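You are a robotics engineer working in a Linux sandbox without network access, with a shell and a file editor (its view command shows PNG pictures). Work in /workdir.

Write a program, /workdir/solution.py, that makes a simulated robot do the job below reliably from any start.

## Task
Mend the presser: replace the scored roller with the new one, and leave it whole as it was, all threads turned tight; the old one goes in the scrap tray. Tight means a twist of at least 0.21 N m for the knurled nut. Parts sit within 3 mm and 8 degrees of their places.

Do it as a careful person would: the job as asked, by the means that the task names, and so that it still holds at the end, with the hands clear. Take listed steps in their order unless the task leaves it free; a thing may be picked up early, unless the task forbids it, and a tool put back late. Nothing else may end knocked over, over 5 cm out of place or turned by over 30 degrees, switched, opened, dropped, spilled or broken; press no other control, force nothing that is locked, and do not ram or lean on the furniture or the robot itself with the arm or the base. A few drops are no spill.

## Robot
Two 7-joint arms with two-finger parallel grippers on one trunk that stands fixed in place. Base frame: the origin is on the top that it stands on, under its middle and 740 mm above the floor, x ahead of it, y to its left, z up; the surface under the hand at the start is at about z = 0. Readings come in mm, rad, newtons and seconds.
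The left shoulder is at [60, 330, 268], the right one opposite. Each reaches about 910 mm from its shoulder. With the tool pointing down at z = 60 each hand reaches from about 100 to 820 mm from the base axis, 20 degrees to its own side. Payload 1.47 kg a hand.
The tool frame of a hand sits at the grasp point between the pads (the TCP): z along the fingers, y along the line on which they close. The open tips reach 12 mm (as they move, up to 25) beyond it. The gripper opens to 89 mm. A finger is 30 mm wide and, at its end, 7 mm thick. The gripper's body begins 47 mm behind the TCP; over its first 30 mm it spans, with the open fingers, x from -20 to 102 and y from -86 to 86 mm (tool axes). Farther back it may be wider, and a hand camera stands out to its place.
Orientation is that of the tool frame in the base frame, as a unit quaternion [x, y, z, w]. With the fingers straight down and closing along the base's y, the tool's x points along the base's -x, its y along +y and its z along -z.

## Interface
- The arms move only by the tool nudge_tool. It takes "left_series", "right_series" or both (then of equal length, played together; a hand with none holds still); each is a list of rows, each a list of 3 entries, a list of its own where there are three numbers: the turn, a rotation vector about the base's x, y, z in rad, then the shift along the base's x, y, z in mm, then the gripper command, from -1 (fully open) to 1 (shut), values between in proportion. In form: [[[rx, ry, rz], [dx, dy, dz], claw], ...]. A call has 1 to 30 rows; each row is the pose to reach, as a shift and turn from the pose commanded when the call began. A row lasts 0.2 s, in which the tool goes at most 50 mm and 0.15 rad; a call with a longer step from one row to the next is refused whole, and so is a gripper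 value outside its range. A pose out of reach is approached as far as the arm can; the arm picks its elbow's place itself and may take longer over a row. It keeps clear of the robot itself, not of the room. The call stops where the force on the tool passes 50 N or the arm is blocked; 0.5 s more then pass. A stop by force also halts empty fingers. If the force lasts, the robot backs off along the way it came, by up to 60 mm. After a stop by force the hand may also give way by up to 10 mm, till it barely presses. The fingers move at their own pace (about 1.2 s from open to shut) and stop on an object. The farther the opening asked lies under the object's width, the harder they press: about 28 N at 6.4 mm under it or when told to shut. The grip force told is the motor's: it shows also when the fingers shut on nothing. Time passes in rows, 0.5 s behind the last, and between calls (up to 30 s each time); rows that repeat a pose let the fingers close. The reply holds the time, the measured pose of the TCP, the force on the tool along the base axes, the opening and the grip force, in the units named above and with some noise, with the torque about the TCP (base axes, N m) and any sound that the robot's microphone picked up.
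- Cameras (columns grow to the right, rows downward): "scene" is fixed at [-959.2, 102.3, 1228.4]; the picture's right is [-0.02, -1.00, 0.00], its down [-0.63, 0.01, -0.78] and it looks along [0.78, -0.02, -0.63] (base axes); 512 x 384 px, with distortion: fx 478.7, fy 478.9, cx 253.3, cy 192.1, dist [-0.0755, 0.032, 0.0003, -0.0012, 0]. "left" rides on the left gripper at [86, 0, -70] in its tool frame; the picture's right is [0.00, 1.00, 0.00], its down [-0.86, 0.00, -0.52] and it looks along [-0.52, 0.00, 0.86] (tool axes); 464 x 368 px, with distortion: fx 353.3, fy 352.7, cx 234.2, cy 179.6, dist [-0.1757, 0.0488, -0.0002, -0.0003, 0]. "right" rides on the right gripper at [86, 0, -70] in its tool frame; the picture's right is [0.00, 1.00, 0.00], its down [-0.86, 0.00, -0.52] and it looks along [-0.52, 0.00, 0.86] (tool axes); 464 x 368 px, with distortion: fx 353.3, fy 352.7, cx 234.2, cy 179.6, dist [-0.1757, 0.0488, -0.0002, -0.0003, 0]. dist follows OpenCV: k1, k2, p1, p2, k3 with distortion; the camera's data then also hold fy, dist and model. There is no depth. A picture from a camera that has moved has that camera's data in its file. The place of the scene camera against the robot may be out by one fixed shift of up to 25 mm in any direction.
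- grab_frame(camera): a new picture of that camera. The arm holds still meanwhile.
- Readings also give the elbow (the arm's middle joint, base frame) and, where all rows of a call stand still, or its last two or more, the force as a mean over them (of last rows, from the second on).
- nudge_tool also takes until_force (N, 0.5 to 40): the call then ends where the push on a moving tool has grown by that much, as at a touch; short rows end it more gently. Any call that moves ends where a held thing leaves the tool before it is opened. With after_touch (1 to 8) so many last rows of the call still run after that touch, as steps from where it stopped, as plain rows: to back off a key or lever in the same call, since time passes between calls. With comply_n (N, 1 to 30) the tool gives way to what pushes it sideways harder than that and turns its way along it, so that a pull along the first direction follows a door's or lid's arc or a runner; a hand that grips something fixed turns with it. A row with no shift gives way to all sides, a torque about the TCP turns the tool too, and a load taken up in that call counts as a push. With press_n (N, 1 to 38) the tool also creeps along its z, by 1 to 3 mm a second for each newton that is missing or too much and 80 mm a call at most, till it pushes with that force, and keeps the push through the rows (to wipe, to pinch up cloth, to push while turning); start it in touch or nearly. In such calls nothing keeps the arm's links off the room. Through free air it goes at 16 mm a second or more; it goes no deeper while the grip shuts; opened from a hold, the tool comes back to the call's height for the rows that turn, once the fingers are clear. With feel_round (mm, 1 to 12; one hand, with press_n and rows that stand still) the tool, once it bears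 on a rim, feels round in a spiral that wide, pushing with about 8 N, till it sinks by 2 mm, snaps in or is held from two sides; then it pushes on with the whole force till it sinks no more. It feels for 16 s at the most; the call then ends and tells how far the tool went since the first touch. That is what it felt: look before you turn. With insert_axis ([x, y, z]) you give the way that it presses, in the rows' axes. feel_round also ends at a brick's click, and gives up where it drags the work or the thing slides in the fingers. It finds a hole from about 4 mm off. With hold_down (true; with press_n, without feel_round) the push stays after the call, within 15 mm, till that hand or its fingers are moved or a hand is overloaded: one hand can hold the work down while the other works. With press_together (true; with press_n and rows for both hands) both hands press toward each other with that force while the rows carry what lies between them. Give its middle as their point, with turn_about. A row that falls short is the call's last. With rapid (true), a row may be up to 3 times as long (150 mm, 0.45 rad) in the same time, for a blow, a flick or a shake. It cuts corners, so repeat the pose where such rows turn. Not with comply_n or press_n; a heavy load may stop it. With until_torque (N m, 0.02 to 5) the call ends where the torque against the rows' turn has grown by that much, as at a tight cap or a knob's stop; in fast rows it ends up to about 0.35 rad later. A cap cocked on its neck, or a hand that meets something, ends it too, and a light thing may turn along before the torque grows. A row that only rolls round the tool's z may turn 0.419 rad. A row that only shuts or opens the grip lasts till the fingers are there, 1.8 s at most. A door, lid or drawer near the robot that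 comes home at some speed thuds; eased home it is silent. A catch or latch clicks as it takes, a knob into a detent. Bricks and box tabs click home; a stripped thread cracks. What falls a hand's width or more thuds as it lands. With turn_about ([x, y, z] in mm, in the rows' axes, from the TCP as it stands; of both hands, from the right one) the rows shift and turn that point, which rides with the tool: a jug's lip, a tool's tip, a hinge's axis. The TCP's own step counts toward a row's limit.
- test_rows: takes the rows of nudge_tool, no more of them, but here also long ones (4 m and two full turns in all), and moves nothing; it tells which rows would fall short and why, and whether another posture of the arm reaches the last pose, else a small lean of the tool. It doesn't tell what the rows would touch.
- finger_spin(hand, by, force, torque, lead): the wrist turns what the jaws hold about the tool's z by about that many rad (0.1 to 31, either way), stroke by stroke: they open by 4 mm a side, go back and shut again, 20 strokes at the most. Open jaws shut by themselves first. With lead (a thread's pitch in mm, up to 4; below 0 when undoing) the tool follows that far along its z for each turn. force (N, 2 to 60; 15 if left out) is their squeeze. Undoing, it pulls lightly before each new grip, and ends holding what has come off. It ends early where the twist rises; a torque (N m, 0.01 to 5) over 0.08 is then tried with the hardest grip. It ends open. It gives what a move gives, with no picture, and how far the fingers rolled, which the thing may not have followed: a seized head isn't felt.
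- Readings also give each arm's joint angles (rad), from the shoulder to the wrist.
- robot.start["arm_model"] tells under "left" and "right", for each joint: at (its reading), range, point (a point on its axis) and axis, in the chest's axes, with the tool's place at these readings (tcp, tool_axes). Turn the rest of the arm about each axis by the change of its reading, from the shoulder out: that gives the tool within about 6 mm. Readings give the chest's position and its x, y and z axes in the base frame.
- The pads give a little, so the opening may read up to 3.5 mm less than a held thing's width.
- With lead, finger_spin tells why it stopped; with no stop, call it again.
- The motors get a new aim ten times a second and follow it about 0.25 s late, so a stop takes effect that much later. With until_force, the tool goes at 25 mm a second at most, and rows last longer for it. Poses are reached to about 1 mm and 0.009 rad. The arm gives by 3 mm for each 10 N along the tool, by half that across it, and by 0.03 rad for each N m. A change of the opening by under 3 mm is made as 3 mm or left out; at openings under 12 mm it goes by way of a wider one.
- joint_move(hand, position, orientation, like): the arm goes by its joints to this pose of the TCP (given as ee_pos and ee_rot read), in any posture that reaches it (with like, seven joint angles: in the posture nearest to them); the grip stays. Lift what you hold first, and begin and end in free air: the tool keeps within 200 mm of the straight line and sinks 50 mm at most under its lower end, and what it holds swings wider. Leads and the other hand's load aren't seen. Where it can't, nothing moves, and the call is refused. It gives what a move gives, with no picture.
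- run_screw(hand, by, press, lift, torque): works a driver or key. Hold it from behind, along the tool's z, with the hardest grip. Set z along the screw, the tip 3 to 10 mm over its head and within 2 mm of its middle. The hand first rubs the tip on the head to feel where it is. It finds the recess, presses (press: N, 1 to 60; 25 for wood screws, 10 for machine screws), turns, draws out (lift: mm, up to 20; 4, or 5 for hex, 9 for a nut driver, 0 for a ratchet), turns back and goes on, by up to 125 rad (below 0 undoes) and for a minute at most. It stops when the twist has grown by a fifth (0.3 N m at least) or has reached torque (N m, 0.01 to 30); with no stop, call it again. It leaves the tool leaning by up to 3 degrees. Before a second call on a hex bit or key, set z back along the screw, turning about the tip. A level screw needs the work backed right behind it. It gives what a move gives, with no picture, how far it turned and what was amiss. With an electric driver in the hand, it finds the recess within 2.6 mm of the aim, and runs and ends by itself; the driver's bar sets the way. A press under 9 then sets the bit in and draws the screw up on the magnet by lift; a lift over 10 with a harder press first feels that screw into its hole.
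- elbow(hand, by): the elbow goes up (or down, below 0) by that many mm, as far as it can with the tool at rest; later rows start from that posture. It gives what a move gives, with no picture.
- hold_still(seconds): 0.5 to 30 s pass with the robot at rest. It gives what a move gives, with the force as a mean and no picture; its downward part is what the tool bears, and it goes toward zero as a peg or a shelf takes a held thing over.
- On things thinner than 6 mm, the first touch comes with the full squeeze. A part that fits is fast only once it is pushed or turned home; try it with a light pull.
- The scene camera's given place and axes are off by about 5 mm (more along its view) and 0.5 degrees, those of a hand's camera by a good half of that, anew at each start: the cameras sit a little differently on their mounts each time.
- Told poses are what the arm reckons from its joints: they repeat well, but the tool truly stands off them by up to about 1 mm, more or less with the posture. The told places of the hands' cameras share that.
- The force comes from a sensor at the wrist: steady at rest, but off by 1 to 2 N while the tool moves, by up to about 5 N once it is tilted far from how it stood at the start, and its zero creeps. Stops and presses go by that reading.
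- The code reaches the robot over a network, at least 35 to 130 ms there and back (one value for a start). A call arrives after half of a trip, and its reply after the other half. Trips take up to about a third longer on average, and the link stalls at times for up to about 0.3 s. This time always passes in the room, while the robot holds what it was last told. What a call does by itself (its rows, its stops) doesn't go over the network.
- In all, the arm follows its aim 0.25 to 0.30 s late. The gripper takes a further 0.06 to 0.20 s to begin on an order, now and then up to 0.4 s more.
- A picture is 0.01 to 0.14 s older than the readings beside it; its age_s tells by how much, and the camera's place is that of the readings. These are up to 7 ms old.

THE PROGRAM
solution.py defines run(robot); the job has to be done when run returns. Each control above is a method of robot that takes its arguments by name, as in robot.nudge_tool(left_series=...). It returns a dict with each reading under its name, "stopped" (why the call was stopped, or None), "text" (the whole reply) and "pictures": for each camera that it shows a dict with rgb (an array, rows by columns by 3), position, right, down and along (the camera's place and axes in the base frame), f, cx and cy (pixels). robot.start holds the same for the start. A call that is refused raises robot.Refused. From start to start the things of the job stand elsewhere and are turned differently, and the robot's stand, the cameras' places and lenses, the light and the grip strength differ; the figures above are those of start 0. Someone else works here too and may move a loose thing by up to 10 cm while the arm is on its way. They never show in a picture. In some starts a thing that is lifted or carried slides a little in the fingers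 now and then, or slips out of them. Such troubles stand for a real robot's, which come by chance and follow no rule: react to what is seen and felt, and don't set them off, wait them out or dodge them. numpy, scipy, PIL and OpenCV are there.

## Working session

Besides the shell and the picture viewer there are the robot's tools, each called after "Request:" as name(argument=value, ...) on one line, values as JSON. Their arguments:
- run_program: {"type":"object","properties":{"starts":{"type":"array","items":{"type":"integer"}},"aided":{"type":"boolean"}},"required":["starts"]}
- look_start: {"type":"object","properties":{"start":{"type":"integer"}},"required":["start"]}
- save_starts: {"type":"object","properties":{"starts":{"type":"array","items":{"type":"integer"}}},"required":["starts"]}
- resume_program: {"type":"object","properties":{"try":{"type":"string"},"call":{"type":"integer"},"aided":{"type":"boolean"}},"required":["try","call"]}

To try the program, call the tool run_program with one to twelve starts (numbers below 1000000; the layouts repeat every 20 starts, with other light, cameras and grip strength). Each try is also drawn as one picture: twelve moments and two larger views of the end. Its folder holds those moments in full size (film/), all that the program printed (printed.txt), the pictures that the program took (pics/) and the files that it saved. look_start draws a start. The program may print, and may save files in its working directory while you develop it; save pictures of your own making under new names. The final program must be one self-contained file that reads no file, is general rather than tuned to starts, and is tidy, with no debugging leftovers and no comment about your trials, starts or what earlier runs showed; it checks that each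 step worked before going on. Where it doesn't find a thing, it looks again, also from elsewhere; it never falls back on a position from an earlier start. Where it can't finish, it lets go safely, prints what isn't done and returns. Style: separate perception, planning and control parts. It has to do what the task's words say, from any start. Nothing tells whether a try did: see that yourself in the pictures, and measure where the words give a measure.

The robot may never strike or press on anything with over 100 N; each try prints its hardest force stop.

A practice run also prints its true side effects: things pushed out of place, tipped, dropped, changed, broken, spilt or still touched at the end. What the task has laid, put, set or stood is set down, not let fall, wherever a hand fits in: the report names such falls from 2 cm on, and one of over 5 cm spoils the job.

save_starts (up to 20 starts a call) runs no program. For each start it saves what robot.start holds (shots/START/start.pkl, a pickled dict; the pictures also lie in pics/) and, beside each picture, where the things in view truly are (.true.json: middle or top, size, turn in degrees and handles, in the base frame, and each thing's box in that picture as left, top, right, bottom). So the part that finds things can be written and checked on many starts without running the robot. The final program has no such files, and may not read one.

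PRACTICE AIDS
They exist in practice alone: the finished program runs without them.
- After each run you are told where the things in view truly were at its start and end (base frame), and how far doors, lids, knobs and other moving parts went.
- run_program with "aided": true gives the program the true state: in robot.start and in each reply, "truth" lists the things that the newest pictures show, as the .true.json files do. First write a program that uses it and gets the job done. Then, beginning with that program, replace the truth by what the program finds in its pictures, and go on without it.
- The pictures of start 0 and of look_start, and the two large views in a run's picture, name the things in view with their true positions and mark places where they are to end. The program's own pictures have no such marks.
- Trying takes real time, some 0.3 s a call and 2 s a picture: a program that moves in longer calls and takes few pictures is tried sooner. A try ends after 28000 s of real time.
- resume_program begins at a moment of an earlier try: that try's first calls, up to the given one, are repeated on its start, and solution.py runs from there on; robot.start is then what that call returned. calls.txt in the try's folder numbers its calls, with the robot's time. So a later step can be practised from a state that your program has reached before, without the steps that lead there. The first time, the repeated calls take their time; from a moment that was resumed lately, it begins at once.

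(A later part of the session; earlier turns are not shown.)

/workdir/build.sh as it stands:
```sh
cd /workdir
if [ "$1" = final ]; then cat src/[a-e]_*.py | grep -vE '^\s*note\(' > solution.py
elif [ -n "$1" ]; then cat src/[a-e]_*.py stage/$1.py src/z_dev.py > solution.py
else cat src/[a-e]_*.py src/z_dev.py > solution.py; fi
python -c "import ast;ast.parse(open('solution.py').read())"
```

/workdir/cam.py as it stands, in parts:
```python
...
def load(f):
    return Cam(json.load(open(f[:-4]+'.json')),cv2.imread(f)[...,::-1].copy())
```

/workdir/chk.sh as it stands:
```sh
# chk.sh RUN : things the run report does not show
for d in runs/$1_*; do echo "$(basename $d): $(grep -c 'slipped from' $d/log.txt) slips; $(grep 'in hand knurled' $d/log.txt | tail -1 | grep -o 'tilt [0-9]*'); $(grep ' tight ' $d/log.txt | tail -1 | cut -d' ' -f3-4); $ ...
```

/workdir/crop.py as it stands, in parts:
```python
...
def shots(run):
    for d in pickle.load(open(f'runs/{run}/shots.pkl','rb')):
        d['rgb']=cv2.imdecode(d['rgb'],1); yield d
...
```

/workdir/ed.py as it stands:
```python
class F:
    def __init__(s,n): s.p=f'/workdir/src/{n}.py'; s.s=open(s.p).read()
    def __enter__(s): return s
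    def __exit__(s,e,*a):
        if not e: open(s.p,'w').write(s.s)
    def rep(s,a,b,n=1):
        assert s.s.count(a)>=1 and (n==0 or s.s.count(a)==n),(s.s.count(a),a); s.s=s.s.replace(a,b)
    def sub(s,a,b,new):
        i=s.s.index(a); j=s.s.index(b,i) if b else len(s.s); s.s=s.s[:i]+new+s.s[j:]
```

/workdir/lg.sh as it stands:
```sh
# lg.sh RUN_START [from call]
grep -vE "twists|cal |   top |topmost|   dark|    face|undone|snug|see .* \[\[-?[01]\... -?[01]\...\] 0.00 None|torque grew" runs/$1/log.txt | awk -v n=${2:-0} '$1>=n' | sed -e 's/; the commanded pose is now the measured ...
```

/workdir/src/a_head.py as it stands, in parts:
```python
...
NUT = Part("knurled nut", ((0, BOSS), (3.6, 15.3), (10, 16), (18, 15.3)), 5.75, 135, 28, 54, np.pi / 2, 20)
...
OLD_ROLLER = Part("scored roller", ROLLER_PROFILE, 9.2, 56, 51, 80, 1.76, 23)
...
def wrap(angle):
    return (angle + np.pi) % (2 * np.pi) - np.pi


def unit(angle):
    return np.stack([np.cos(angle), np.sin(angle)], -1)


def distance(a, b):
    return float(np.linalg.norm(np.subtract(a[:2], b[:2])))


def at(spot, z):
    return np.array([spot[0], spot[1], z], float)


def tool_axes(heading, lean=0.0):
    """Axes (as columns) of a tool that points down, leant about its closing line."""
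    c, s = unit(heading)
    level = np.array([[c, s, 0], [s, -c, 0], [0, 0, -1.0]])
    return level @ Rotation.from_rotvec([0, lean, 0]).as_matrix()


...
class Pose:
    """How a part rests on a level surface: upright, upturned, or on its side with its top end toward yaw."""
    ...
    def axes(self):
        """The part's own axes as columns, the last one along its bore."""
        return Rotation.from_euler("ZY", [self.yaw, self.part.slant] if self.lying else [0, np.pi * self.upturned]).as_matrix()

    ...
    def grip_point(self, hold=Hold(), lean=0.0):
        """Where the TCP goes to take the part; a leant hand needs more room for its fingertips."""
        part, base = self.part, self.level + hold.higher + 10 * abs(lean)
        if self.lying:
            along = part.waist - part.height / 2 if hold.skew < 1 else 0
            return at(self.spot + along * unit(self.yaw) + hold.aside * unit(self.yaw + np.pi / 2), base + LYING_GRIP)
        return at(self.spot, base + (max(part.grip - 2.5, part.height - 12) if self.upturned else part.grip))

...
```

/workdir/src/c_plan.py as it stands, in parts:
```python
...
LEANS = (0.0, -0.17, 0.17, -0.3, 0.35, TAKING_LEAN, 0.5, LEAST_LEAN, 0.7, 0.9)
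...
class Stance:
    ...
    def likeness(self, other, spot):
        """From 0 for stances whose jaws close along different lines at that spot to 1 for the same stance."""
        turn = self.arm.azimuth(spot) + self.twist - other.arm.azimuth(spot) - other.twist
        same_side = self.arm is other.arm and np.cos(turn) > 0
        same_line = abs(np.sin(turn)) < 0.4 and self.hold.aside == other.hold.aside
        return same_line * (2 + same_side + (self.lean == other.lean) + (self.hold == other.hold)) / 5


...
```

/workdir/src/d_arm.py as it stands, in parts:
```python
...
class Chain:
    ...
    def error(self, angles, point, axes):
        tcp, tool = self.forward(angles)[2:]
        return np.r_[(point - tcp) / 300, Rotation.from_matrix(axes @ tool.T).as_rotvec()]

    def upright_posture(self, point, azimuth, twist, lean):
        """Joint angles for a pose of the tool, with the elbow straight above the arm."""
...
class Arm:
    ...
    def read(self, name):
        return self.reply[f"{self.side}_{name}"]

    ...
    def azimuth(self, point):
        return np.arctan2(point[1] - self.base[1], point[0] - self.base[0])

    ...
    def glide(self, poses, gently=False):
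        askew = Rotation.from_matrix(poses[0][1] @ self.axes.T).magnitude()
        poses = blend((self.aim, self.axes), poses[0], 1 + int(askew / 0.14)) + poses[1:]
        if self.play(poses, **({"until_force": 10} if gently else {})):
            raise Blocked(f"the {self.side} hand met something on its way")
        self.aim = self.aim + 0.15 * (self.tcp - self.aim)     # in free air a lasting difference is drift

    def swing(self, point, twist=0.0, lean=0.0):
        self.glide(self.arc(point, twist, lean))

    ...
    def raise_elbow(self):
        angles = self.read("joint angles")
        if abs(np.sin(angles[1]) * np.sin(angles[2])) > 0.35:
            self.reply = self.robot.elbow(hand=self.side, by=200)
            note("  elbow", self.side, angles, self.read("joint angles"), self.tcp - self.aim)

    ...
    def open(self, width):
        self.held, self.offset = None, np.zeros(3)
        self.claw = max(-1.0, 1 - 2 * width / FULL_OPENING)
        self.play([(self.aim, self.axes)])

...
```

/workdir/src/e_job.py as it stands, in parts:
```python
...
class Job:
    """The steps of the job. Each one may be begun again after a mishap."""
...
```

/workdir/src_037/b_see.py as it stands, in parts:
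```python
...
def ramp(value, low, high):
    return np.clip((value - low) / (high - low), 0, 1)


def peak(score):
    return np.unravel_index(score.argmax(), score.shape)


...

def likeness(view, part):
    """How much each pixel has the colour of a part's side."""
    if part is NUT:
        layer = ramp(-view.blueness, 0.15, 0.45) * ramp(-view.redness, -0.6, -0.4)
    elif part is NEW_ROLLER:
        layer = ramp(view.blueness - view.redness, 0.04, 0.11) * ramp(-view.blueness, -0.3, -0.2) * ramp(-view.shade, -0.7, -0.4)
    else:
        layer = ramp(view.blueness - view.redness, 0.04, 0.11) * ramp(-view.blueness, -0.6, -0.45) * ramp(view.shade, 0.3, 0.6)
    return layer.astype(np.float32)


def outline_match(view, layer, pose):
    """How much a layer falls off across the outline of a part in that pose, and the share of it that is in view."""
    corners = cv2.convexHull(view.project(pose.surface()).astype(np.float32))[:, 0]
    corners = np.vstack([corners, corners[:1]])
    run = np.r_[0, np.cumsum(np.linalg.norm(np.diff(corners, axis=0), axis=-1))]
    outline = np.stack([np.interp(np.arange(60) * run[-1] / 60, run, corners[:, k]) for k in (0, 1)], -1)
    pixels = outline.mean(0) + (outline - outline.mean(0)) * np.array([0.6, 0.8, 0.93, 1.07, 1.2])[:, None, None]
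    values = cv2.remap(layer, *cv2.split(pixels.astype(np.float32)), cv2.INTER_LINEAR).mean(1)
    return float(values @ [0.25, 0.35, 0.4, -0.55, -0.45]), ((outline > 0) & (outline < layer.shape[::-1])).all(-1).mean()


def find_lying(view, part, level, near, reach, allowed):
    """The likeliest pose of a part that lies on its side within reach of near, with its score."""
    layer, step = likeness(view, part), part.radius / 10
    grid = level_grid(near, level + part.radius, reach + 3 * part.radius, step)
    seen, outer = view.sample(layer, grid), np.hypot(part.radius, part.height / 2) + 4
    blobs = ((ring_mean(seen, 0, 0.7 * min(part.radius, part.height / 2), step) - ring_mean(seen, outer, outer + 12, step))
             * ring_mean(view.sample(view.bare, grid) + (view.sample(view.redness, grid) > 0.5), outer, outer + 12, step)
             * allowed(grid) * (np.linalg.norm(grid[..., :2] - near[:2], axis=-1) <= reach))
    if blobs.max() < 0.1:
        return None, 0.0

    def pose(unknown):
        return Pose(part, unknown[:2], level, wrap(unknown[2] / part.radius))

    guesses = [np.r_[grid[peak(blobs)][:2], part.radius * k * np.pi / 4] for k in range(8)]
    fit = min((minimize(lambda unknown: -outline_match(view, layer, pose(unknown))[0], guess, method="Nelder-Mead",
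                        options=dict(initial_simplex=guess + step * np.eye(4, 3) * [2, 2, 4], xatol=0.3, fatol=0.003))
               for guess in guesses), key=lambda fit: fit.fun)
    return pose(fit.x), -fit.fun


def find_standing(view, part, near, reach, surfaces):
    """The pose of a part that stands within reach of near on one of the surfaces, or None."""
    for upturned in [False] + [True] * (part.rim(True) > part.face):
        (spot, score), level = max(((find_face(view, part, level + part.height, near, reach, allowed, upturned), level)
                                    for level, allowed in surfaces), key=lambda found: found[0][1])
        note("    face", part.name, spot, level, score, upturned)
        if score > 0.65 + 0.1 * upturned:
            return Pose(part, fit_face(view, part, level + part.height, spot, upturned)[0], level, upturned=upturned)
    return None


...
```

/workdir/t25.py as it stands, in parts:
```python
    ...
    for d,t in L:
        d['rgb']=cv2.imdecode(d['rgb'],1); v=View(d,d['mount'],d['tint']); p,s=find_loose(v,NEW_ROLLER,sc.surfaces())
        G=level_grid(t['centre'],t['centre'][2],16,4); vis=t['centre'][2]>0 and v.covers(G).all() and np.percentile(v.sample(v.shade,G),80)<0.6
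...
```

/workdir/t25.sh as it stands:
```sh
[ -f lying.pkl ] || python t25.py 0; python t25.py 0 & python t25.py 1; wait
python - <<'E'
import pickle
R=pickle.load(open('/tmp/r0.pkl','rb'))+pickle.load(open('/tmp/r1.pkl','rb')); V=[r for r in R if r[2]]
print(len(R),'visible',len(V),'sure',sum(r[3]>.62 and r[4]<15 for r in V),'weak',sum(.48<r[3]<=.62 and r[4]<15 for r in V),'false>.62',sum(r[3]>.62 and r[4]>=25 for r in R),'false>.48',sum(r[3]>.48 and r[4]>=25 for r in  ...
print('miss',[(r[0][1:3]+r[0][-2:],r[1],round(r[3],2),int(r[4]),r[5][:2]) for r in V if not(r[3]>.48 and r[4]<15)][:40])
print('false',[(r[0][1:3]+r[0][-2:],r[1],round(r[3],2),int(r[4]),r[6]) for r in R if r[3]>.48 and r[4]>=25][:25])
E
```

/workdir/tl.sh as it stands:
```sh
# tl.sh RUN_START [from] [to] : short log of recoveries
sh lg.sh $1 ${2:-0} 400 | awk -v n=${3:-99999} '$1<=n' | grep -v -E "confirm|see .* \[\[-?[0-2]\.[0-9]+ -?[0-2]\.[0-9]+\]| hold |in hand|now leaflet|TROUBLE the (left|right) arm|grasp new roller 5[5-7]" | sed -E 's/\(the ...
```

```bash
cd /workdir && sed -i 's/p,s=find_loose(v,NEW_ROLLER,sc.surfaces())/p,s=max((find_lying(v,NEW_ROLLER,l,v.position,400,a) for l,a in sc.surfaces()),key=lambda f:f[1])/' t25.py && sed -i '1s/^/export OMP_NUM_THREADS=1 OPENBLAS_NUM_THREADS=1\n/' t25.sh && time sh t25.sh | sed 's/np.float64//g'
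cat > /tmp/x.py <<'EOF'
from ed import F
with F('b_see') as f:
    f.sub('def likeness(view', 'def outline_match', '''def likeness(view, part):
    """How much each pixel has the colour of a part's side: brass, dark grey, or a cream that glare turns white."""
    greyness = view.blueness - view.redness
    if part is NUT:
        layer = ramp(-view.blueness, 0.15, 0.45) * ramp(-view.redness, -0.6, -0.4)
    elif part is OLD_ROLLER:
        layer = ramp(greyness, 0.04, 0.11) * ramp(-view.blueness, -0.6, -0.45) * ramp(view.shade, 0.3, 0.6)
    else:
        layer = ramp(greyness, 0.04, 0.11) * ramp(-view.blueness, -0.3, -0.2) * ramp(-view.shade, -0.7, -0.4)
        layer *= 1 - 0.7 * ramp(greyness, 0.21, 0.26) * ramp(-view.light, -5.4, -5.2)
    return layer.astype(np.float32)


''')
    f.sub('''    if blobs.max() < 0.1:''', 'def find_standing', '''    found = [(None, 0.0)]
    while blobs.max() > 0.1 and len(found) < 4:
        spot = grid[peak(blobs)][:2]
        found.append(fit_lying(view, layer, Pose(part, spot, level)))
        blobs *= np.linalg.norm(grid[..., :2] - spot, axis=-1) > outer
    return max(found, key=lambda pair: pair[1])


''')
    f.rep('''def find_lying(view''','''def fit_lying(view, layer, guess):
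    """The lying pose near a guess whose outline best matches a layer, with its score."""
    def pose(unknown):
        return replace(guess, spot=guess.spot + unknown[:2] * guess.part.radius, yaw=wrap(2 * unknown[2]))

    starts = [np.array([0, 0, k * np.pi / 8]) for k in range(8)]
    fit = min((minimize(lambda unknown: -outline_match(view, layer, pose(unknown))[0], start, method="Nelder-Mead",
                        options=dict(initial_simplex=start + 0.2 * np.eye(4, 3), xatol=0.01, fatol=0.003))
               for start in starts), key=lambda fit: fit.fun)
    return pose(fit.x), -fit.fun


def find_lying(view''')
EOF
PYTHONPATH=. python /tmp/x.py; time sh t25.sh | sed 's/np.float64//g'
```

```text
0.38204683259476063
0.38377277683793454
200 visible 148 sure 127 weak 0 false>.62 2 false>.48 8
miss [('3674', 691, (0.36), 372, [30, -222]), ('3772', 511, (0.33), 331, [364, 382]), ('3872', 433, (0.33), 299, [165, 317]), ('3874', 480, (0.39), 343, [60, -182]), ('3874', 659, (0.34), 389, [83, -236]), ('3874', 668, (0.42), 216, [83, -236]), ('3463', 269, (0.33), 261, [161, -74]), ('3463', 281, (0.33), 260, [161, -74]), ('3479', 272, (0.31), 324, [374, 208]), ('3479', 286, (0.32), 340, [374, 208]), ('3479', 292, (0.33), 342, [374, 208]), ('3763', 581, (0.3), 107, [470, -57]), ('3763', 593, (0.42), 131, [470, -57]), ('3773', 367, (0.63), 494, [-182, -145]), ('3779', 488, (0.33), 248, [126, 247]), ('3779', 497, (0.33), 368, [126, 247]), ('3779', 506, (0.39), 369, [126, 247]), ('3863', 410, (0.29), 489, [-90, -112]), ('3879', 251, (0.33), 319, [526, -192]), ('3879', 628, (0.33), 194, [108, -243]), ('3879', 657, (0.33), 177, [108, -243])]
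false [('3477', 372, (0.56), 335, [344.0, 708.0]), ('3874', 1076, (0.49), 883, [662.0, 171.0]), ('3663', 751, (0.58), 969, [295.0, 644.0]), ('3663', 924, (0.48), 1229, [549.0, 583.0]), ('3673', 1070, (0.53), 137, [583.0, 122.0]), ('3773', 367, (0.63), 494, [71.0, 280.0]), ('3863', 423, (0.62), 851, [293.0, 648.0]), ('3863', 628, (0.54), 513, [91.0, 368.0])]
0.5612326472304588
0.543614851801019
200 visible 148 sure 141 weak 3 false>.62 2 false>.48 23
miss [('3874', 668, (0.37), 228, [83, -236]), ('3773', 367, (0.43), 496, [-182, -145]), ('3779', 488, (0.52), 274, [126, 247]), ('3863', 410, (0.34), 419, [-90, -112])]
false [('3467', 437, (0.56), 650, [463.0, -9.0]), ('3473', 391, (0.49), 604, [594.0, 122.0]), ('3477', 290, (0.59), 780, [516.0, 70.0]), ('3477', 298, (0.48), 805, [77.0, 275.0]), ('3674', 681, (0.57), 529, [555.0, -150.0]), ('3861', 450, (0.56), 660, [592.0, 278.0]), ('3861', 487, (0.49), 586, [545.0, 213.0]), ('3874', 489, (0.49), 447, [456.0, 27.0]), ('3874', 641, (0.48), 454, [456.0, 24.0]), ('3874', 859, (0.49), 632, [456.0, 26.0]), ('3874', 868, (0.53), 638, [518.0, -81.0]), ('3874', 1076, (0.53), 574, [453.0, -91.0]), ('3479', 296, (0.59), 584, [62.0, -287.0]), ('3479', 308, (0.58), 303, [80.0, 280.0]), ('3663', 676, (0.51), 1318, [96.0, -297.0]), ('3663', 751, (0.64), 1466, [717.0, 289.0]), ('3673', 1070, (0.52), 136, [583.0, 122.0]), ('3779', 488, (0.52), 274, [400.0, 233.0]), ('3863', 376, (0.52), 539, [432.0, 22.0]), ('3863', 423, (0.64), 899, [713.0, 292.0]), ('3863', 815, (0.5), 820, [653.0, 235.0]), ('3873', 318, (0.52), 2131, [582.0, 121.0]), ('3879', 242, (0.55), 987, [528.0, 795.0])]
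real	0m44.495s
user	1m14.628s
sys	0m1.532s

real	1m2.592s
user	1m48.452s
sys	0m1.657s
```

```bash
cd /workdir && cat > /tmp/x.py <<'EOF'
from ed import F
with F('b_see') as f:
    f.rep('''        found.append(fit_lying(view, layer, Pose(part, spot, level)))
''','''        pose, score = fit_lying(view, layer, Pose(part, spot, level))
        found.append((pose, min(score, 0.3 + blobs.max())))
''')
EOF
PYTHONPATH=. python /tmp/x.py; sh t25.sh | sed 's/np.float64//g'; python - <<'E'
import pickle,numpy as np
R=pickle.load(open('/tmp/r0.pkl','rb'))+pickle.load(open('/tmp/r1.pkl','rb'))
print(np.round(sorted(r[3] for r in R if r[4]<15)[:25],2))
E
```

```text
0.5953646482423295
0.5632361257285402
200 visible 148 sure 141 weak 3 false>.62 0 false>.48 22
miss [('3874', 668, (0.37), 228, [83, -236]), ('3773', 367, (0.43), 496, [-182, -145]), ('3779', 488, (0.52), 274, [126, 247]), ('3863', 410, (0.34), 419, [-90, -112])]
false [('3467', 437, (0.56), 650, [463.0, -9.0]), ('3473', 391, (0.49), 604, [594.0, 122.0]), ('3477', 290, (0.59), 780, [516.0, 70.0]), ('3477', 298, (0.48), 805, [77.0, 275.0]), ('3674', 681, (0.57), 529, [555.0, -150.0]), ('3861', 450, np.float32(0.56), 660, [592.0, 278.0]), ('3874', 489, (0.49), 447, [456.0, 27.0]), ('3874', 641, (0.48), 454, [456.0, 24.0]), ('3874', 859, (0.49), 632, [456.0, 26.0]), ('3874', 868, (0.53), 638, [518.0, -81.0]), ('3874', 1076, (0.52), 887, [665.0, 174.0]), ('3479', 296, np.float32(0.54), 584, [62.0, -287.0]), ('3479', 308, (0.58), 303, [80.0, 280.0]), ('3663', 676, (0.51), 1318, [96.0, -297.0]), ('3663', 751, np.float32(0.56), 1466, [717.0, 289.0]), ('3673', 1070, (0.52), 136, [583.0, 122.0]), ('3779', 488, (0.52), 274, [400.0, 233.0]), ('3863', 376, (0.52), 539, [432.0, 22.0]), ('3863', 423, np.float32(0.58), 899, [713.0, 292.0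]), ('3863', 815, (0.5), 820, [653.0, 235.0]), ('3873', 318, (0.52), 2131, [582.0, 121.0]), ('3879', 242, (0.55), 987, [528.0, 795.0])]
[0.58 0.6  0.62 0.67 0.69 0.7  0.71 0.73 0.73 0.76 0.77 0.78 0.78 0.78
 0.78 0.79 0.81 0.81 0.82 0.84 0.84 0.84 0.86 0.86 0.86]
```

```bash
cd /workdir && cat > /tmp/x.py <<'EOF'
from ed import F
with F('e_job') as f:
    f.rep("scene, best, best_score = self.scene, None, 0.48","scene, best, best_score = self.scene, None, 0.48 if part is NUT else 0.6")
EOF
PYTHONPATH=. python /tmp/x.py; sh build.sh
```

```text
(no output)
```

Request:
run_program(starts=[100,101,102,103,104,105,106,107,108,109,110,111], aided=true)

```text
start 100: the program ran to its end; ended at 672 s after 374 calls; force stops 0; side effects: none; picture: runs/039_start100/film.png
truly, at the start (base frame, mm): roller middle [239.0, -132.0, 35.0], turned 88.0 degrees; retaining washer middle [259.0, 81.0, 131.0], turned -135.0 degrees; knurled nut middle [259.0, 81.0, 144.0], turned -135.0 degrees; scored roller middle [259.0, 81.0, 91.0], turned -135.0 degrees; scrap top [363.0, 221.0, 4.0], turned -151.0 degrees; scrap tray middle [363.0, 221.0, 20.0], turned -151.0 degrees
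truly, at the end (base frame, mm): roller middle [259.0, 81.0, 91.0], turned 104.0 degrees; retaining washer middle [259.0, 81.0, 131.0], turned -149.0 degrees; knurled nut middle [259.0, 81.0, 144.0], turned -145.0 degrees; scored roller middle [362.0, 223.0, 39.0], turned -128.0 degrees
The nut is tightened with 0.40 N m.

start 101: the program ran to its end; ended at 833 s after 563 calls; force stops 0; side effects: none; picture: runs/039_start101/film.png
truly, at the start (base frame, mm): roller middle [116.0, -169.0, 35.0], turned -19.0 degrees; retaining washer middle [188.0, 10.0, 131.0], turned -135.0 degrees; knurled nut middle [188.0, 10.0, 144.0], turned -135.0 degrees; scored roller middle [188.0, 10.0, 91.0], turned -135.0 degrees; scrap top [309.0, 215.0, 4.0], turned -119.0 degrees; leaflet middle [521.0, 99.0, 133.0], turned -136.0 degrees; scrap tray middle [309.0, 215.0, 20.0], turned -119.0 degrees
truly, at the end (base frame, mm): roller middle [188.0, 10.0, 91.0], turned -35.0 degrees; retaining washer middle [188.0, 10.0, 131.0], turned -111.0 degrees; knurled nut middle [188.0, 10.0, 144.0], turned -104.0 degrees; scored roller middle [308.0, 214.0, 39.0], turned -82.0 degrees; scrap top [309.0, 215.0, 4.0], turned -119.0 degrees
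The nut is tightened with 0.38 N m.

start 102: the program ran to its end; ended at 777 s after 451 calls; force stops 0; side effects: none; picture: runs/039_start102/film.png
truly, at the start (base frame, mm): roller middle [147.0, -152.0, 35.0], turned 127.0 degrees; retaining washer middle [188.0, 10.0, 131.0], turned -135.0 degrees; knurled nut middle [188.0, 10.0, 144.0], turned -135.0 degrees; scored roller middle [188.0, 10.0, 91.0], turned -135.0 degrees; scrap top [214.0, 188.0, 4.0], turned -149.0 degrees; leaflet middle [555.0, 41.0, 133.0], turned -146.0 degrees; scrap tray middle [214.0, 188.0, 20.0], turned -149.0 degrees
truly, at the end (base frame, mm): roller middle [188.0, 10.0, 91.0], turned 136.0 degrees; retaining washer middle [188.0, 10.0, 131.0], turned -175.0 degrees; knurled nut middle [188.0, 10.0, 144.0], turned -64.0 degrees; scored roller middle [215.0, 186.0, 39.0], turned 144.0 degrees; scrap top [214.0, 188.0, 4.0], turned -149.0 degrees
The nut is tightened with 0.37 N m.

start 103: the program ran to its end; ended at 800 s after 422 calls; force stops 0; side effects: none; picture: runs/039_start103/film.png
truly, at the start (base frame, mm): roller middle [39.0, -100.0, 35.0], turned 76.0 degrees; retaining washer middle [188.0, 10.0, 131.0], turned -135.0 degrees; knurled nut middle [188.0, 10.0, 144.0], turned -135.0 degrees; scored roller middle [188.0, 10.0, 91.0], turned -135.0 degrees; scrap top [249.0, 219.0, 4.0], turned -143.0 degrees; leaflet middle [589.0, 151.0, 133.0], turned -155.0 degrees; scrap tray middle [249.0, 219.0, 20.0], turned -143.0 degrees
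truly, at the end (base frame, mm): roller middle [188.0, 10.0, 91.0], turned 100.0 degrees; retaining washer middle [189.0, 10.0, 131.0], turned -151.0 degrees; knurled nut middle [188.0, 10.0, 144.0], turned -103.0 degrees; scored roller middle [246.0, 222.0, 39.0], turned 142.0 degrees; scrap top [249.0, 219.0, 4.0], turned -143.0 degrees
The nut is tightened with 0.38 N m.

start 104: the program ran to its end; ended at 733 s after 414 calls; force stops 0; side effects: none; picture: runs/039_start104/film.png
truly, at the start (base frame, mm): roller middle [190.0, -135.0, 35.0], turned 150.0 degrees; retaining washer middle [259.0, 81.0, 131.0], turned -135.0 degrees; knurled nut middle [259.0, 81.0, 144.0], turned -135.0 degrees; scored roller middle [259.0, 81.0, 91.0], turned -135.0 degrees; scrap top [394.0, 298.0, 4.0], turned -114.0 degrees; scrap tray middle [394.0, 298.0, 20.0], turned -114.0 degrees; leaflet middle [688.0, 129.0, 133.0], turned -122.0 degrees
truly, at the end (base frame, mm): roller middle [258.0, 81.0, 91.0], turned 174.0 degrees; retaining washer middle [259.0, 80.0, 131.0], turned -145.0 degrees; knurled nut middle [259.0, 81.0, 144.0], turned -33.0 degrees; scored roller middle [394.0, 299.0, 39.0], turned -110.0 degrees; scrap top [394.0, 298.0, 4.0], turned -114.0 degrees
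Trouble: the scored roller slipped from the hand.
The nut is tightened with 0.39 N m.

start 105: the program ran to its end; ended at 735 s after 405 calls; force stops 0; side effects: none; picture: runs/039_start105/film.png
truly, at the start (base frame, mm): roller middle [205.0, 115.0, 35.0], turned 179.0 degrees; retaining washer middle [188.0, 10.0, 131.0], turned -135.0 degrees; knurled nut middle [188.0, 10.0, 144.0], turned -135.0 degrees; scored roller middle [188.0, 10.0, 91.0], turned -135.0 degrees; scrap top [403.0, 191.0, 4.0], turned -136.0 degrees; leaflet middle [632.0, 78.0, 133.0], turned -129.0 degrees; scrap tray middle [403.0, 191.0, 20.0], turned -136.0 degrees
truly, at the end (base frame, mm): roller middle [188.0, 10.0, 91.0], turned 177.0 degrees; retaining washer middle [188.0, 10.0, 131.0], turned -145.0 degrees; knurled nut middle [188.0, 10.0, 144.0], turned -107.0 degrees
Trouble: the knurled nut slipped from the hand.
The nut is tightened with 0.37 N m.

start 106: the program ran to its end; ended at 782 s after 455 calls; force stops 0; side effects: none; picture: runs/039_start106/film.png
truly, at the start (base frame, mm): roller middle [103.0, -132.0, 35.0], turned -146.0 degrees; retaining washer middle [188.0, 10.0, 131.0], turned -135.0 degrees; knurled nut middle [188.0, 10.0, 144.0], turned -135.0 degrees; scored roller middle [188.0, 10.0, 91.0], turned -135.0 degrees; scrap top [323.0, 117.0, 4.0], turned -166.0 degrees; scrap tray middle [323.0, 117.0, 20.0], turned -166.0 degrees; leaflet middle [574.0, 40.0, 133.0], turned -135.0 degrees
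truly, at the end (base frame, mm): roller middle [189.0, 10.0, 91.0], turned -131.0 degrees; retaining washer middle [189.0, 10.0, 131.0], turned -176.0 degrees; knurled nut middle [188.0, 10.0, 144.0], turned -100.0 degrees; scored roller middle [322.0, 115.0, 39.0], turned -110.0 degrees; scrap top [323.0, 117.0, 4.0], turned -166.0 degrees
The nut is tightened with 0.52 N m.

start 107: the program ran to its end; ended at 967 s after 740 calls; force stops 0; side effects: none; picture: runs/039_start107/film.png
truly, at the start (base frame, mm): roller middle [58.0, -144.0, 35.0], turned 129.0 degrees; retaining washer middle [188.0, 10.0, 131.0], turned -135.0 degrees; knurled nut middle [188.0, 10.0, 144.0], turned -135.0 degrees; scored roller middle [188.0, 10.0, 91.0], turned -135.0 degrees; scrap top [354.0, 105.0, 4.0], turned -95.0 degrees; scrap tray middle [354.0, 105.0, 20.0], turned -95.0 degrees; leaflet middle [642.0, 58.0, 133.0], turned -135.0 degrees
truly, at the end (base frame, mm): roller middle [188.0, 10.0, 91.0], turned 105.0 degrees; retaining washer middle [188.0, 10.0, 131.0], turned -115.0 degrees; knurled nut middle [188.0, 10.0, 144.0], turned -98.0 degrees; scored roller middle [355.0, 107.0, 39.0], turned -124.0 degrees; scrap top [354.0, 105.0, 4.0], turned -95.0 degrees
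Trouble: the left arm stopped: out of reach.
Trouble: the new roller slipped from the hand.
The nut is tightened with 0.39 N m.

start 108: the program ran to its end; ended at 758 s after 423 calls; force stops 0; side effects: none; picture: runs/039_start108/film.png
truly, at the start (base frame, mm): roller middle [93.0, -66.0, 35.0], turned 67.0 degrees; retaining washer middle [188.0, 10.0, 131.0], turned -135.0 degrees; knurled nut middle [188.0, 10.0, 144.0], turned -135.0 degrees; scored roller middle [188.0, 10.0, 91.0], turned -135.0 degrees; scrap top [410.0, 145.0, 4.0], turned -110.0 degrees; scrap tray middle [410.0, 145.0, 20.0], turned -110.0 degrees; leaflet middle [624.0, 33.0, 133.0], turned -141.0 degrees
truly, at the end (base frame, mm): roller middle [189.0, 10.0, 91.0], turned 82.0 degrees; retaining washer middle [188.0, 10.0, 131.0], turned -85.0 degrees; knurled nut middle [188.0, 10.0, 144.0], turned 26.0 degrees
Trouble: the right arm stopped: stopped in row 1 (right hand): the arm was blocked (forearm on something outside); the commanded pose is now the measured one.
The nut is tightened with 0.38 N m.

start 109: the program ran to its end; ended at 770 s after 435 calls; force stops 0; side effects: none; picture: runs/039_start109/film.png
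truly, at the start (base frame, mm): roller middle [237.0, -166.0, 35.0], turned -167.0 degrees; retaining washer middle [259.0, 81.0, 131.0], turned -135.0 degrees; knurled nut middle [259.0, 81.0, 144.0], turned -135.0 degrees; scored roller middle [259.0, 81.0, 91.0], turned -135.0 degrees; scrap top [443.0, 185.0, 4.0], turned -121.0 degrees; scrap tray middle [443.0, 185.0, 20.0], turned -121.0 degrees; leaflet middle [664.0, 91.0, 133.0], turned -130.0 degrees
truly, at the end (base frame, mm): roller middle [259.0, 80.0, 91.0], turned -141.0 degrees; retaining washer middle [259.0, 81.0, 131.0], turned -148.0 degrees; knurled nut middle [259.0, 81.0, 144.0], turned -93.0 degrees; scored roller middle [445.0, 185.0, 39.0], turned -129.0 degrees; scrap top [443.0, 185.0, 4.0], turned -121.0 degrees
Trouble: the knurled nut slipped from the hand.
The nut is tightened with 0.49 N m.

start 110: the program ran to its end; ended at 754 s after 408 calls; force stops 0; side effects: none; picture: runs/039_start110/film.png
truly, at the start (base frame, mm): roller middle [109.0, -88.0, 35.0], turned -164.0 degrees; retaining washer middle [188.0, 10.0, 131.0], turned -135.0 degrees; knurled nut middle [188.0, 10.0, 144.0], turned -135.0 degrees; scored roller middle [188.0, 10.0, 91.0], turned -135.0 degrees; scrap top [267.0, 135.0, 4.0], turned -139.0 degrees; leaflet middle [556.0, 86.0, 133.0], turned -142.0 degrees; scrap tray middle [267.0, 135.0, 20.0], turned -139.0 degrees
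truly, at the end (base frame, mm): roller middle [188.0, 10.0, 91.0], turned -149.0 degrees; retaining washer middle [188.0, 10.0, 131.0], turned -176.0 degrees; knurled nut middle [188.0, 10.0, 144.0], turned -68.0 degrees; scored roller middle [269.0, 133.0, 39.0], turned -88.0 degrees; scrap top [267.0, 135.0, 4.0], turned -139.0 degrees
The nut is tightened with 0.38 N m.

start 111: the program ran to its end; ended at 742 s after 401 calls; force stops 0; side effects: none; picture: runs/039_start111/film.png
truly, at the start (base frame, mm): roller middle [266.0, -132.0, 35.0], turned 55.0 degrees; retaining washer middle [259.0, 81.0, 131.0], turned -135.0 degrees; knurled nut middle [259.0, 81.0, 144.0], turned -135.0 degrees; scored roller middle [259.0, 81.0, 91.0], turned -135.0 degrees; scrap top [268.0, 251.0, 4.0], turned -109.0 degrees
truly, at the end (base frame, mm): roller middle [259.0, 81.0, 91.0], turned 70.0 degrees; retaining washer middle [259.0, 80.0, 131.0], turned -116.0 degrees; knurled nut middle [259.0, 81.0, 144.0], turned -101.0 degrees; scored roller middle [265.0, 251.0, 39.0], turned -169.0 degrees; scrap top [268.0, 251.0, 4.0], turned -109.0 degrees
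The nut is tightened with 0.47 N m.
```

```bash
cd /workdir && rm -rf src_039 && cp -r src src_039; sh chk.sh 039; sh tl.sh 039_start108 | grep -B8 -A8 "blocked" | head -40; echo; sh tl.sh 039_start107 200 | grep -v " face \| top " | head -50
```

```text
039_start100: 0 slips; tilt 0; tight 0.40;  
039_start101: 0 slips; tilt 0; tight 0.38;  
039_start102: 0 slips; tilt 0; tight 0.37;  
039_start103: 0 slips; tilt 0; tight 0.38;  
039_start104: 1 slips; tilt 0; tight 0.39;  
039_start105: 1 slips; tilt 0; tight 0.37;  
039_start106: 0 slips; tilt 0; tight 0.52;  
039_start107: 1 slips; tilt 0; tight 0.39;  
039_start108: 0 slips; tilt 0; tight 0.38;  the right forearm leant on something, up to 24 N;the right forearm leant on something, up to 24 N;the right forearm leant on something, up to 5 N;the right forearm leant on something, up to 34 N;the right forearm leant on something, up to 57 N;the right forearm leant on something, up to 15 N;the right forearm leant on something, up to 13 N;
039_start109: 1 slips; tilt 0; tight 0.49;  
039_start110: 0 slips; tilt 0; tight 0.38;  
039_start111: 0 slips; tilt 0; tight 0.47;  
342 550s turned 143 [0.32 0.10] [-0.30 -0.20 0.60] [-0.02 0.02 0.00]
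346 559s   > right None [the right forearm leant on something, up to 24 N] [188 9.10 171] 48 
346 559s   ELBOW NEAR right [280 -405 453]
347 561s   > right None [the right forearm leant on something, up to 24 N] [188 9.70 171] 31 
347 561s   ELBOW NEAR right [280 -403 454]
348 566s   > right None [the right forearm leant on something, up to 5 N] [187 10 171] 30 
350 574s   > right None [the right forearm leant on something, up to 34 N] [189 9.50 170] 48 
350 574s   ELBOW NEAR right [280 -404 453]
351 575s   > right row 1 (right hand): blocked [the right forearm leant on something, up to 57 N] [188 9.60 170] 32 
352 576s   > right None [the right forearm leant on something, up to 15 N] [188 9.70 170] 32 
353 577s   > elbow right None [right: row 1 the right forearm leant on something, up to 13 N] [188 9.60 171] 32 
360 590s     now nut [188 10 151] tilt 0
415 746s tight 0.38 -0.02 8
420 751s     now nut [188 10 144] tilt 0
422 754s   > elbow right None [right: row 1] [187 9.60 334] 54 
422 754s   elbow right [-0.84 0.64 2.35 2.10 -0.44 1.53 -0.71] [-1.36 0.45 2.69 2.12 -0.19 1.44 -0.95] [-0.29 -0.14 -0.30]

201 360s   gently 4 12
206 370s     now washer [398 -199 4.00] tilt 0
206 370s STEP putting the scored roller in the scrap tray
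212 377s stance scored roller left 0.00 0.00 0.00 2.84 0.00 [355 107] 16
216 384s   gently 1 9
224 402s way scored roller [188 10 229] [355 107] [243 243 243 243 208 173 138 130]
228 412s down scored roller True 0.00
232 416s stance scored roller left 0.00 0.00 0.00 2.84 0.00 [355 107] 16
236 421s     now scored roller [355 107 39] tilt 0
236 421s STEP fitting the NR
240 428s   > elbow left None [left: row 1] [189 10 235] 79 
240 428s   elbow left [0.31 -0.61 0.74 2.41 0.42 1.23 -0.03] [0.95 -0.44 0.21 2.44 0.10 1.14 0.26] [0.60 -0.19 -0.02]
321 438s stance NR left 2.36 -0.17 0.00 73 0.00 [57 -141] 3
322 443s   crowded left [57 -141 39] 2.36 -0.17
324 448s   > left None [left: row 5 (row 5: the arm would meet the other arm; short by 8.0 mm and 0.0 rad)] [57 -142 334] 79 
501 468s stance NR right -1.31 -0.60 0.00 76 82 [57 -141] 16
502 488s   crowded right [57 -141 44] -1.31 -0.60
521 518s way NR [58 -144 60] [285 -164] [80 100 100 100 100 114 149 149 149 149 149]
521 518s   gently 1 11
522 521s   ! width 56 -> 4.90 NR [245 -142 150]
522 521s   > right row 10 (right hand): the held thing left the tool [heard: thud] [245 -142 150] 4.90 
522 521s TROUBLE the NR slipped from the hand
529 534s     now roller [267 -251 26] tilt 101
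534 539s search NR 0.77 [[264 -252] 0.00 -1.04]
537 550s   posture left [264 -252 420] [1.23 0.79 0.00 0.30 -0.00 1.70 0.00] [1.09 0.08 0.15 1.61 -0.01 0.91 0.01]
539 551s closer NR 0.96 [[267 -251] 0.00 -1.03]
541 560s stance NR right -1.45 -0.45 0.00 -93 21 [267 -251] 16
559 586s park NR [308 -319] -2.09 0.83 38 60
560 586s way NR [261 -241 48] [308 -319] [66 83 83 75 76 76 76 76 73 72 70 69 66 63 60]
560 586s   gently 2 15
565 598s down NR True 0.78
569 604s   > elbow right None [right: row 1] [308 -319 234] 79 
569 604s   elbow right [-0.90 -0.82 1.19 2.39 0.02 1.57 2.01] [-0.28 -0.32 0.72 2.37 -0.32 1.66 2.47] [-0.12 0.11 -0.30]
574 610s     now roller [313 -307 35] tilt 0
574 610s search NR 1.00 [[310 -305] 0.00 None]
575 610s stance NR right -2.09 0.00 0.00 -31 56 [310 -305] 16
576 615s   crowded right [310 -305 38] -2.09 0.00
594 642s way NR [312 -307 54] [188 10] [84 84 84 91 126 142 142 142 142 142 157 192 227 227 227]
599 656s roller 66 [0.39 -0.68] [188 9.60 104]
606 666s     now roller [188 10 91] tilt 0
606 666s STEP refitting the washer
610 668s stance washer right -0.26 0.00 0.00 -38 0.00 [398 -199] 16
611 670s   gently 3 12
631 700s way washer [398 -199 41] [188 10] [70 98 127 155 184 219 249 249 249 219 184 197 197 197 197]
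631 700s   gently 3 15
641 718s washer 126 [0.08 -0.24]
647 724s     now washer [188 10 131] tilt 0
647 724s STEP refitting and tightening the nut
651 727s stance nut right 2.09 0.00 0.00 -31 0.00 [218 130] 16
670 756s way nut [217 130 44] [188 10] [70 96 122 157 191 203 203 203 203]
```

```bash
cd /workdir && sh tl.sh 039_start108 225 346 | grep -v " face \| top " | head -50; python - <<'E'
import pickle,numpy as np
for d in pickle.load(open('runs/039_start108/shots.pkl','rb')):
    if d['side']=='right' and d['n']>220: print(d['n'],d['fn'],np.round(d['pos']),np.round(d['q'],2))
E
```

```text
227 384s stance scored roller left 0.52 0.00 0.00 6.02 0.00 [409 143] 16
231 388s     now scored roller [409 143 39] tilt 0
231 388s STEP fitting the NR
231 388s   gently 5 12
237 401s   > elbow left None [left: row 1] [188 9.70 234] 79 
237 401s   elbow left [0.31 -0.61 0.74 2.42 0.43 1.23 -0.04] [1.01 -0.43 0.15 2.44 0.08 1.14 0.28] [0.10 -0.19 -0.13]
238 401s stance NR left 0.79 0.00 0.00 -19 0.00 [90 -66] 16
256 424s way NR [92 -66 54] [188 9.94] [86 119 152 185 193 228 228 228 228]
261 436s roller 66 [-0.26 0.01] [187 9.90 104]
268 444s     now roller [189 10 91] tilt 0
268 444s STEP refitting the washer
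274 451s stance washer right 0.52 0.00 0.00 -27 0.00 [308 39] 16
275 452s   gently 6 23
295 485s way washer [308 40 41] [187 9.76] [70 98 127 156 191 197 197 197 197]
303 497s washer 126 [0.60 0.04]
309 504s     now washer [188 10 131] tilt 0
309 504s STEP refitting and tightening the nut
313 506s stance nut right -1.05 0.00 0.00 -34 0.00 [247 129] 16
332 531s way nut [249 130 44] [187 9.76] [50 50 50 50 50 50 59 92 121 156 191 199 203 203 203 203 203 203 203 203 203]
333 536s   ELBOW NEAR right [268 -409 466]
334 537s   ELBOW NEAR right [268 -408 466]
336 539s   ELBOW NEAR right [269 -407 465]
340 542s   ELBOW NEAR right [269 -405 465]
341 544s   ELBOW NEAR right [271 -405 464]
341 544s nut 143 [-0.12 -0.18]
342 550s turned 143 [0.32 0.10] [-0.30 -0.20 0.60] [-0.02 0.02 0.00]
346 559s   > right None [the right forearm leant on something, up to 24 N] [188 9.10 171] 48 
346 559s   ELBOW NEAR right [280 -405 453]
281 close_in [308.  40. 228.] [ 0.35 -0.1   0.62  2.13  0.06  1.09 -0.57]
286 close_in [308.  40.  68.] [ 0.39  0.22  0.58  2.33 -0.21  0.64 -0.36]
290 close_in [308.  41.  26.] [ 0.44  0.34  0.52  2.33 -0.34  0.54 -0.28]
300 measure_hold [188.   9. 189.] [ 0.5  -0.41  0.67  2.47  0.3   1.01 -0.77]
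309 topmost [188.  10. 235.] [ 0.32 -0.52  0.77  2.37  0.38  1.19  0.02]
312 topmost [188.  10. 235.] [ 0.32 -0.52  0.77  2.37  0.38  1.19  0.02]
318 close_in [249. 130. 234.] [ 0.09  0.22  1.18  1.91 -0.22  1.16  1.21]
323 close_in [248. 130.  78.] [ 0.3   0.49  0.93  2.09 -0.55  0.82  1.43]
327 close_in [249. 130.  36.] [ 0.36  0.59  0.85  2.09 -0.66  0.75  1.5 ]
338 measure_hold [188.  10. 191.] [-0.57  0.91  2.01  2.4  -0.82  1.34 -0.71]
360 topmost [188.  10. 234.] [-1.4   0.41  2.66  2.38 -0.2   1.14  0.52]
420 fit_nut [188.  10. 236.] [-0.86  0.64  2.24  2.35 -0.51  1.26 -0.69]
```

```bash
cd /workdir && cat > /tmp/x.py <<'EOF'
from ed import F
with F('e_job') as f:
    f.rep('''            arm.glide([pose for _, pose in stretch], gently)
''','''            arm.glide([pose for _, pose in stretch], gently)
        arm.raise_elbow()
''')
    f.rep('''            scene.last_seen[part] = expected.spot
            pose = find_again''','''            scene.last_seen[part] = expected.spot
            arm.raise_elbow()
            pose = find_again''')
    f.rep('''        arm.swing(pose.grip_point(), twist)
''','''        arm.swing(pose.grip_point(), twist)
        arm.raise_elbow(0.5)
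''')
with F('d_arm') as f:
    f.rep('''    def raise_elbow(self):
        angles = self.read("joint angles")
        if abs(np.sin(angles[1]) * np.sin(angles[2])) > 0.35:''','''    def raise_elbow(self, allowed=0.35):
        """Sets the elbow upright if the upper arm slants aside by more than is allowed."""
        angles = self.read("joint angles")
        if abs(np.sin(angles[1]) * np.sin(angles[2])) > allowed:''')
    f.rep('''            angles = least_squares(lambda free: self.error(np.insert(free, 2, 0), point, axes), angles,
                                   bounds=([-7, -7, 0.3, -7, -7, -7], 7)).x
''','''            angles[1:3] = -0.3, 2
            angles = least_squares(lambda free: self.error(np.insert(free, 2, 0), point, axes), angles,
                                   bounds=([-7, -7, 0.6, -7, -7, -7], 7)).x
''')
    f.rep("angles = [self.axes[0, 2] * azimuth, -0.3, 2, 0, 1.3, 0]","angles = np.array([self.axes[0, 2] * azimuth, 0, 0, 0, 1.3, 0])")
EOF
PYTHONPATH=. python /tmp/x.py; cat > /tmp/y.py <<'EOF'
exec(open('t13.py').read().rsplit("if __name__",1)[0])
j=Job(R()); a=j.arms[0]; p=np.array([264,-252,420.]); print(a.chain.upright_posture(p,a.azimuth(p),0,.54).round(2), a.chain.limits.round(2))
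rng=np.random.default_rng(0); bad=0
for k in range(200):
    a=j.arms[k%2]; p=at(a.base+rng.uniform(200,620)*unit(rng.uniform(-1.6,1.6)),420); t=rng.uniform(-2.9,2.9); l=rng.choice(LEANS)
    q=a.chain.upright_posture(p,a.azimuth(p),t,l); e=np.abs(a.chain.error(q,p,tool_axes(a.azimuth(p)+t,l))).max()
    if e>1e-3: bad+=1; print(int(distance(p,a.base)),round(t,1),l,q.round(1),round(e,2)) if bad<8 else 0
print(bad)
EOF
python /tmp/y.py; sh build.sh
```

```text
[ 1.23  0.08  0.    1.61 -0.    0.91  0.  ] [[-3.05 -2.02 -3.05 -0.05 -3.05 -1.66 -3.05]
 [ 3.05  2.06  3.05  3.16  3.05  3.11  3.05]]
606 2.1 0.0 [1.6 0.6 0.  0.6 0.  1.9 2.1] 0.03
602 2.7 0.9 [-1.3  0.8  0.   0.6  0.5  2.4 -2.6] 0.36
573 -0.1 -0.3 [-1.   0.6  0.   0.6 -0.   2.1 -0.1] 0.09
563 -0.7 -0.17 [-1.5  0.6  0.   0.6  0.1  2.   0.7] 0.02
570 -0.9 -0.45 [ 0.1  0.7  0.   0.6 -0.4  2.1 -0.9] 0.08
442 0.2 -0.6 [0.9 0.6 0.  0.6 0.1 2.5 0.2] 0.01
617 -0.1 0.0 [-0.9  0.6  0.   0.6  0.   1.9 -0.1] 0.03
18
```

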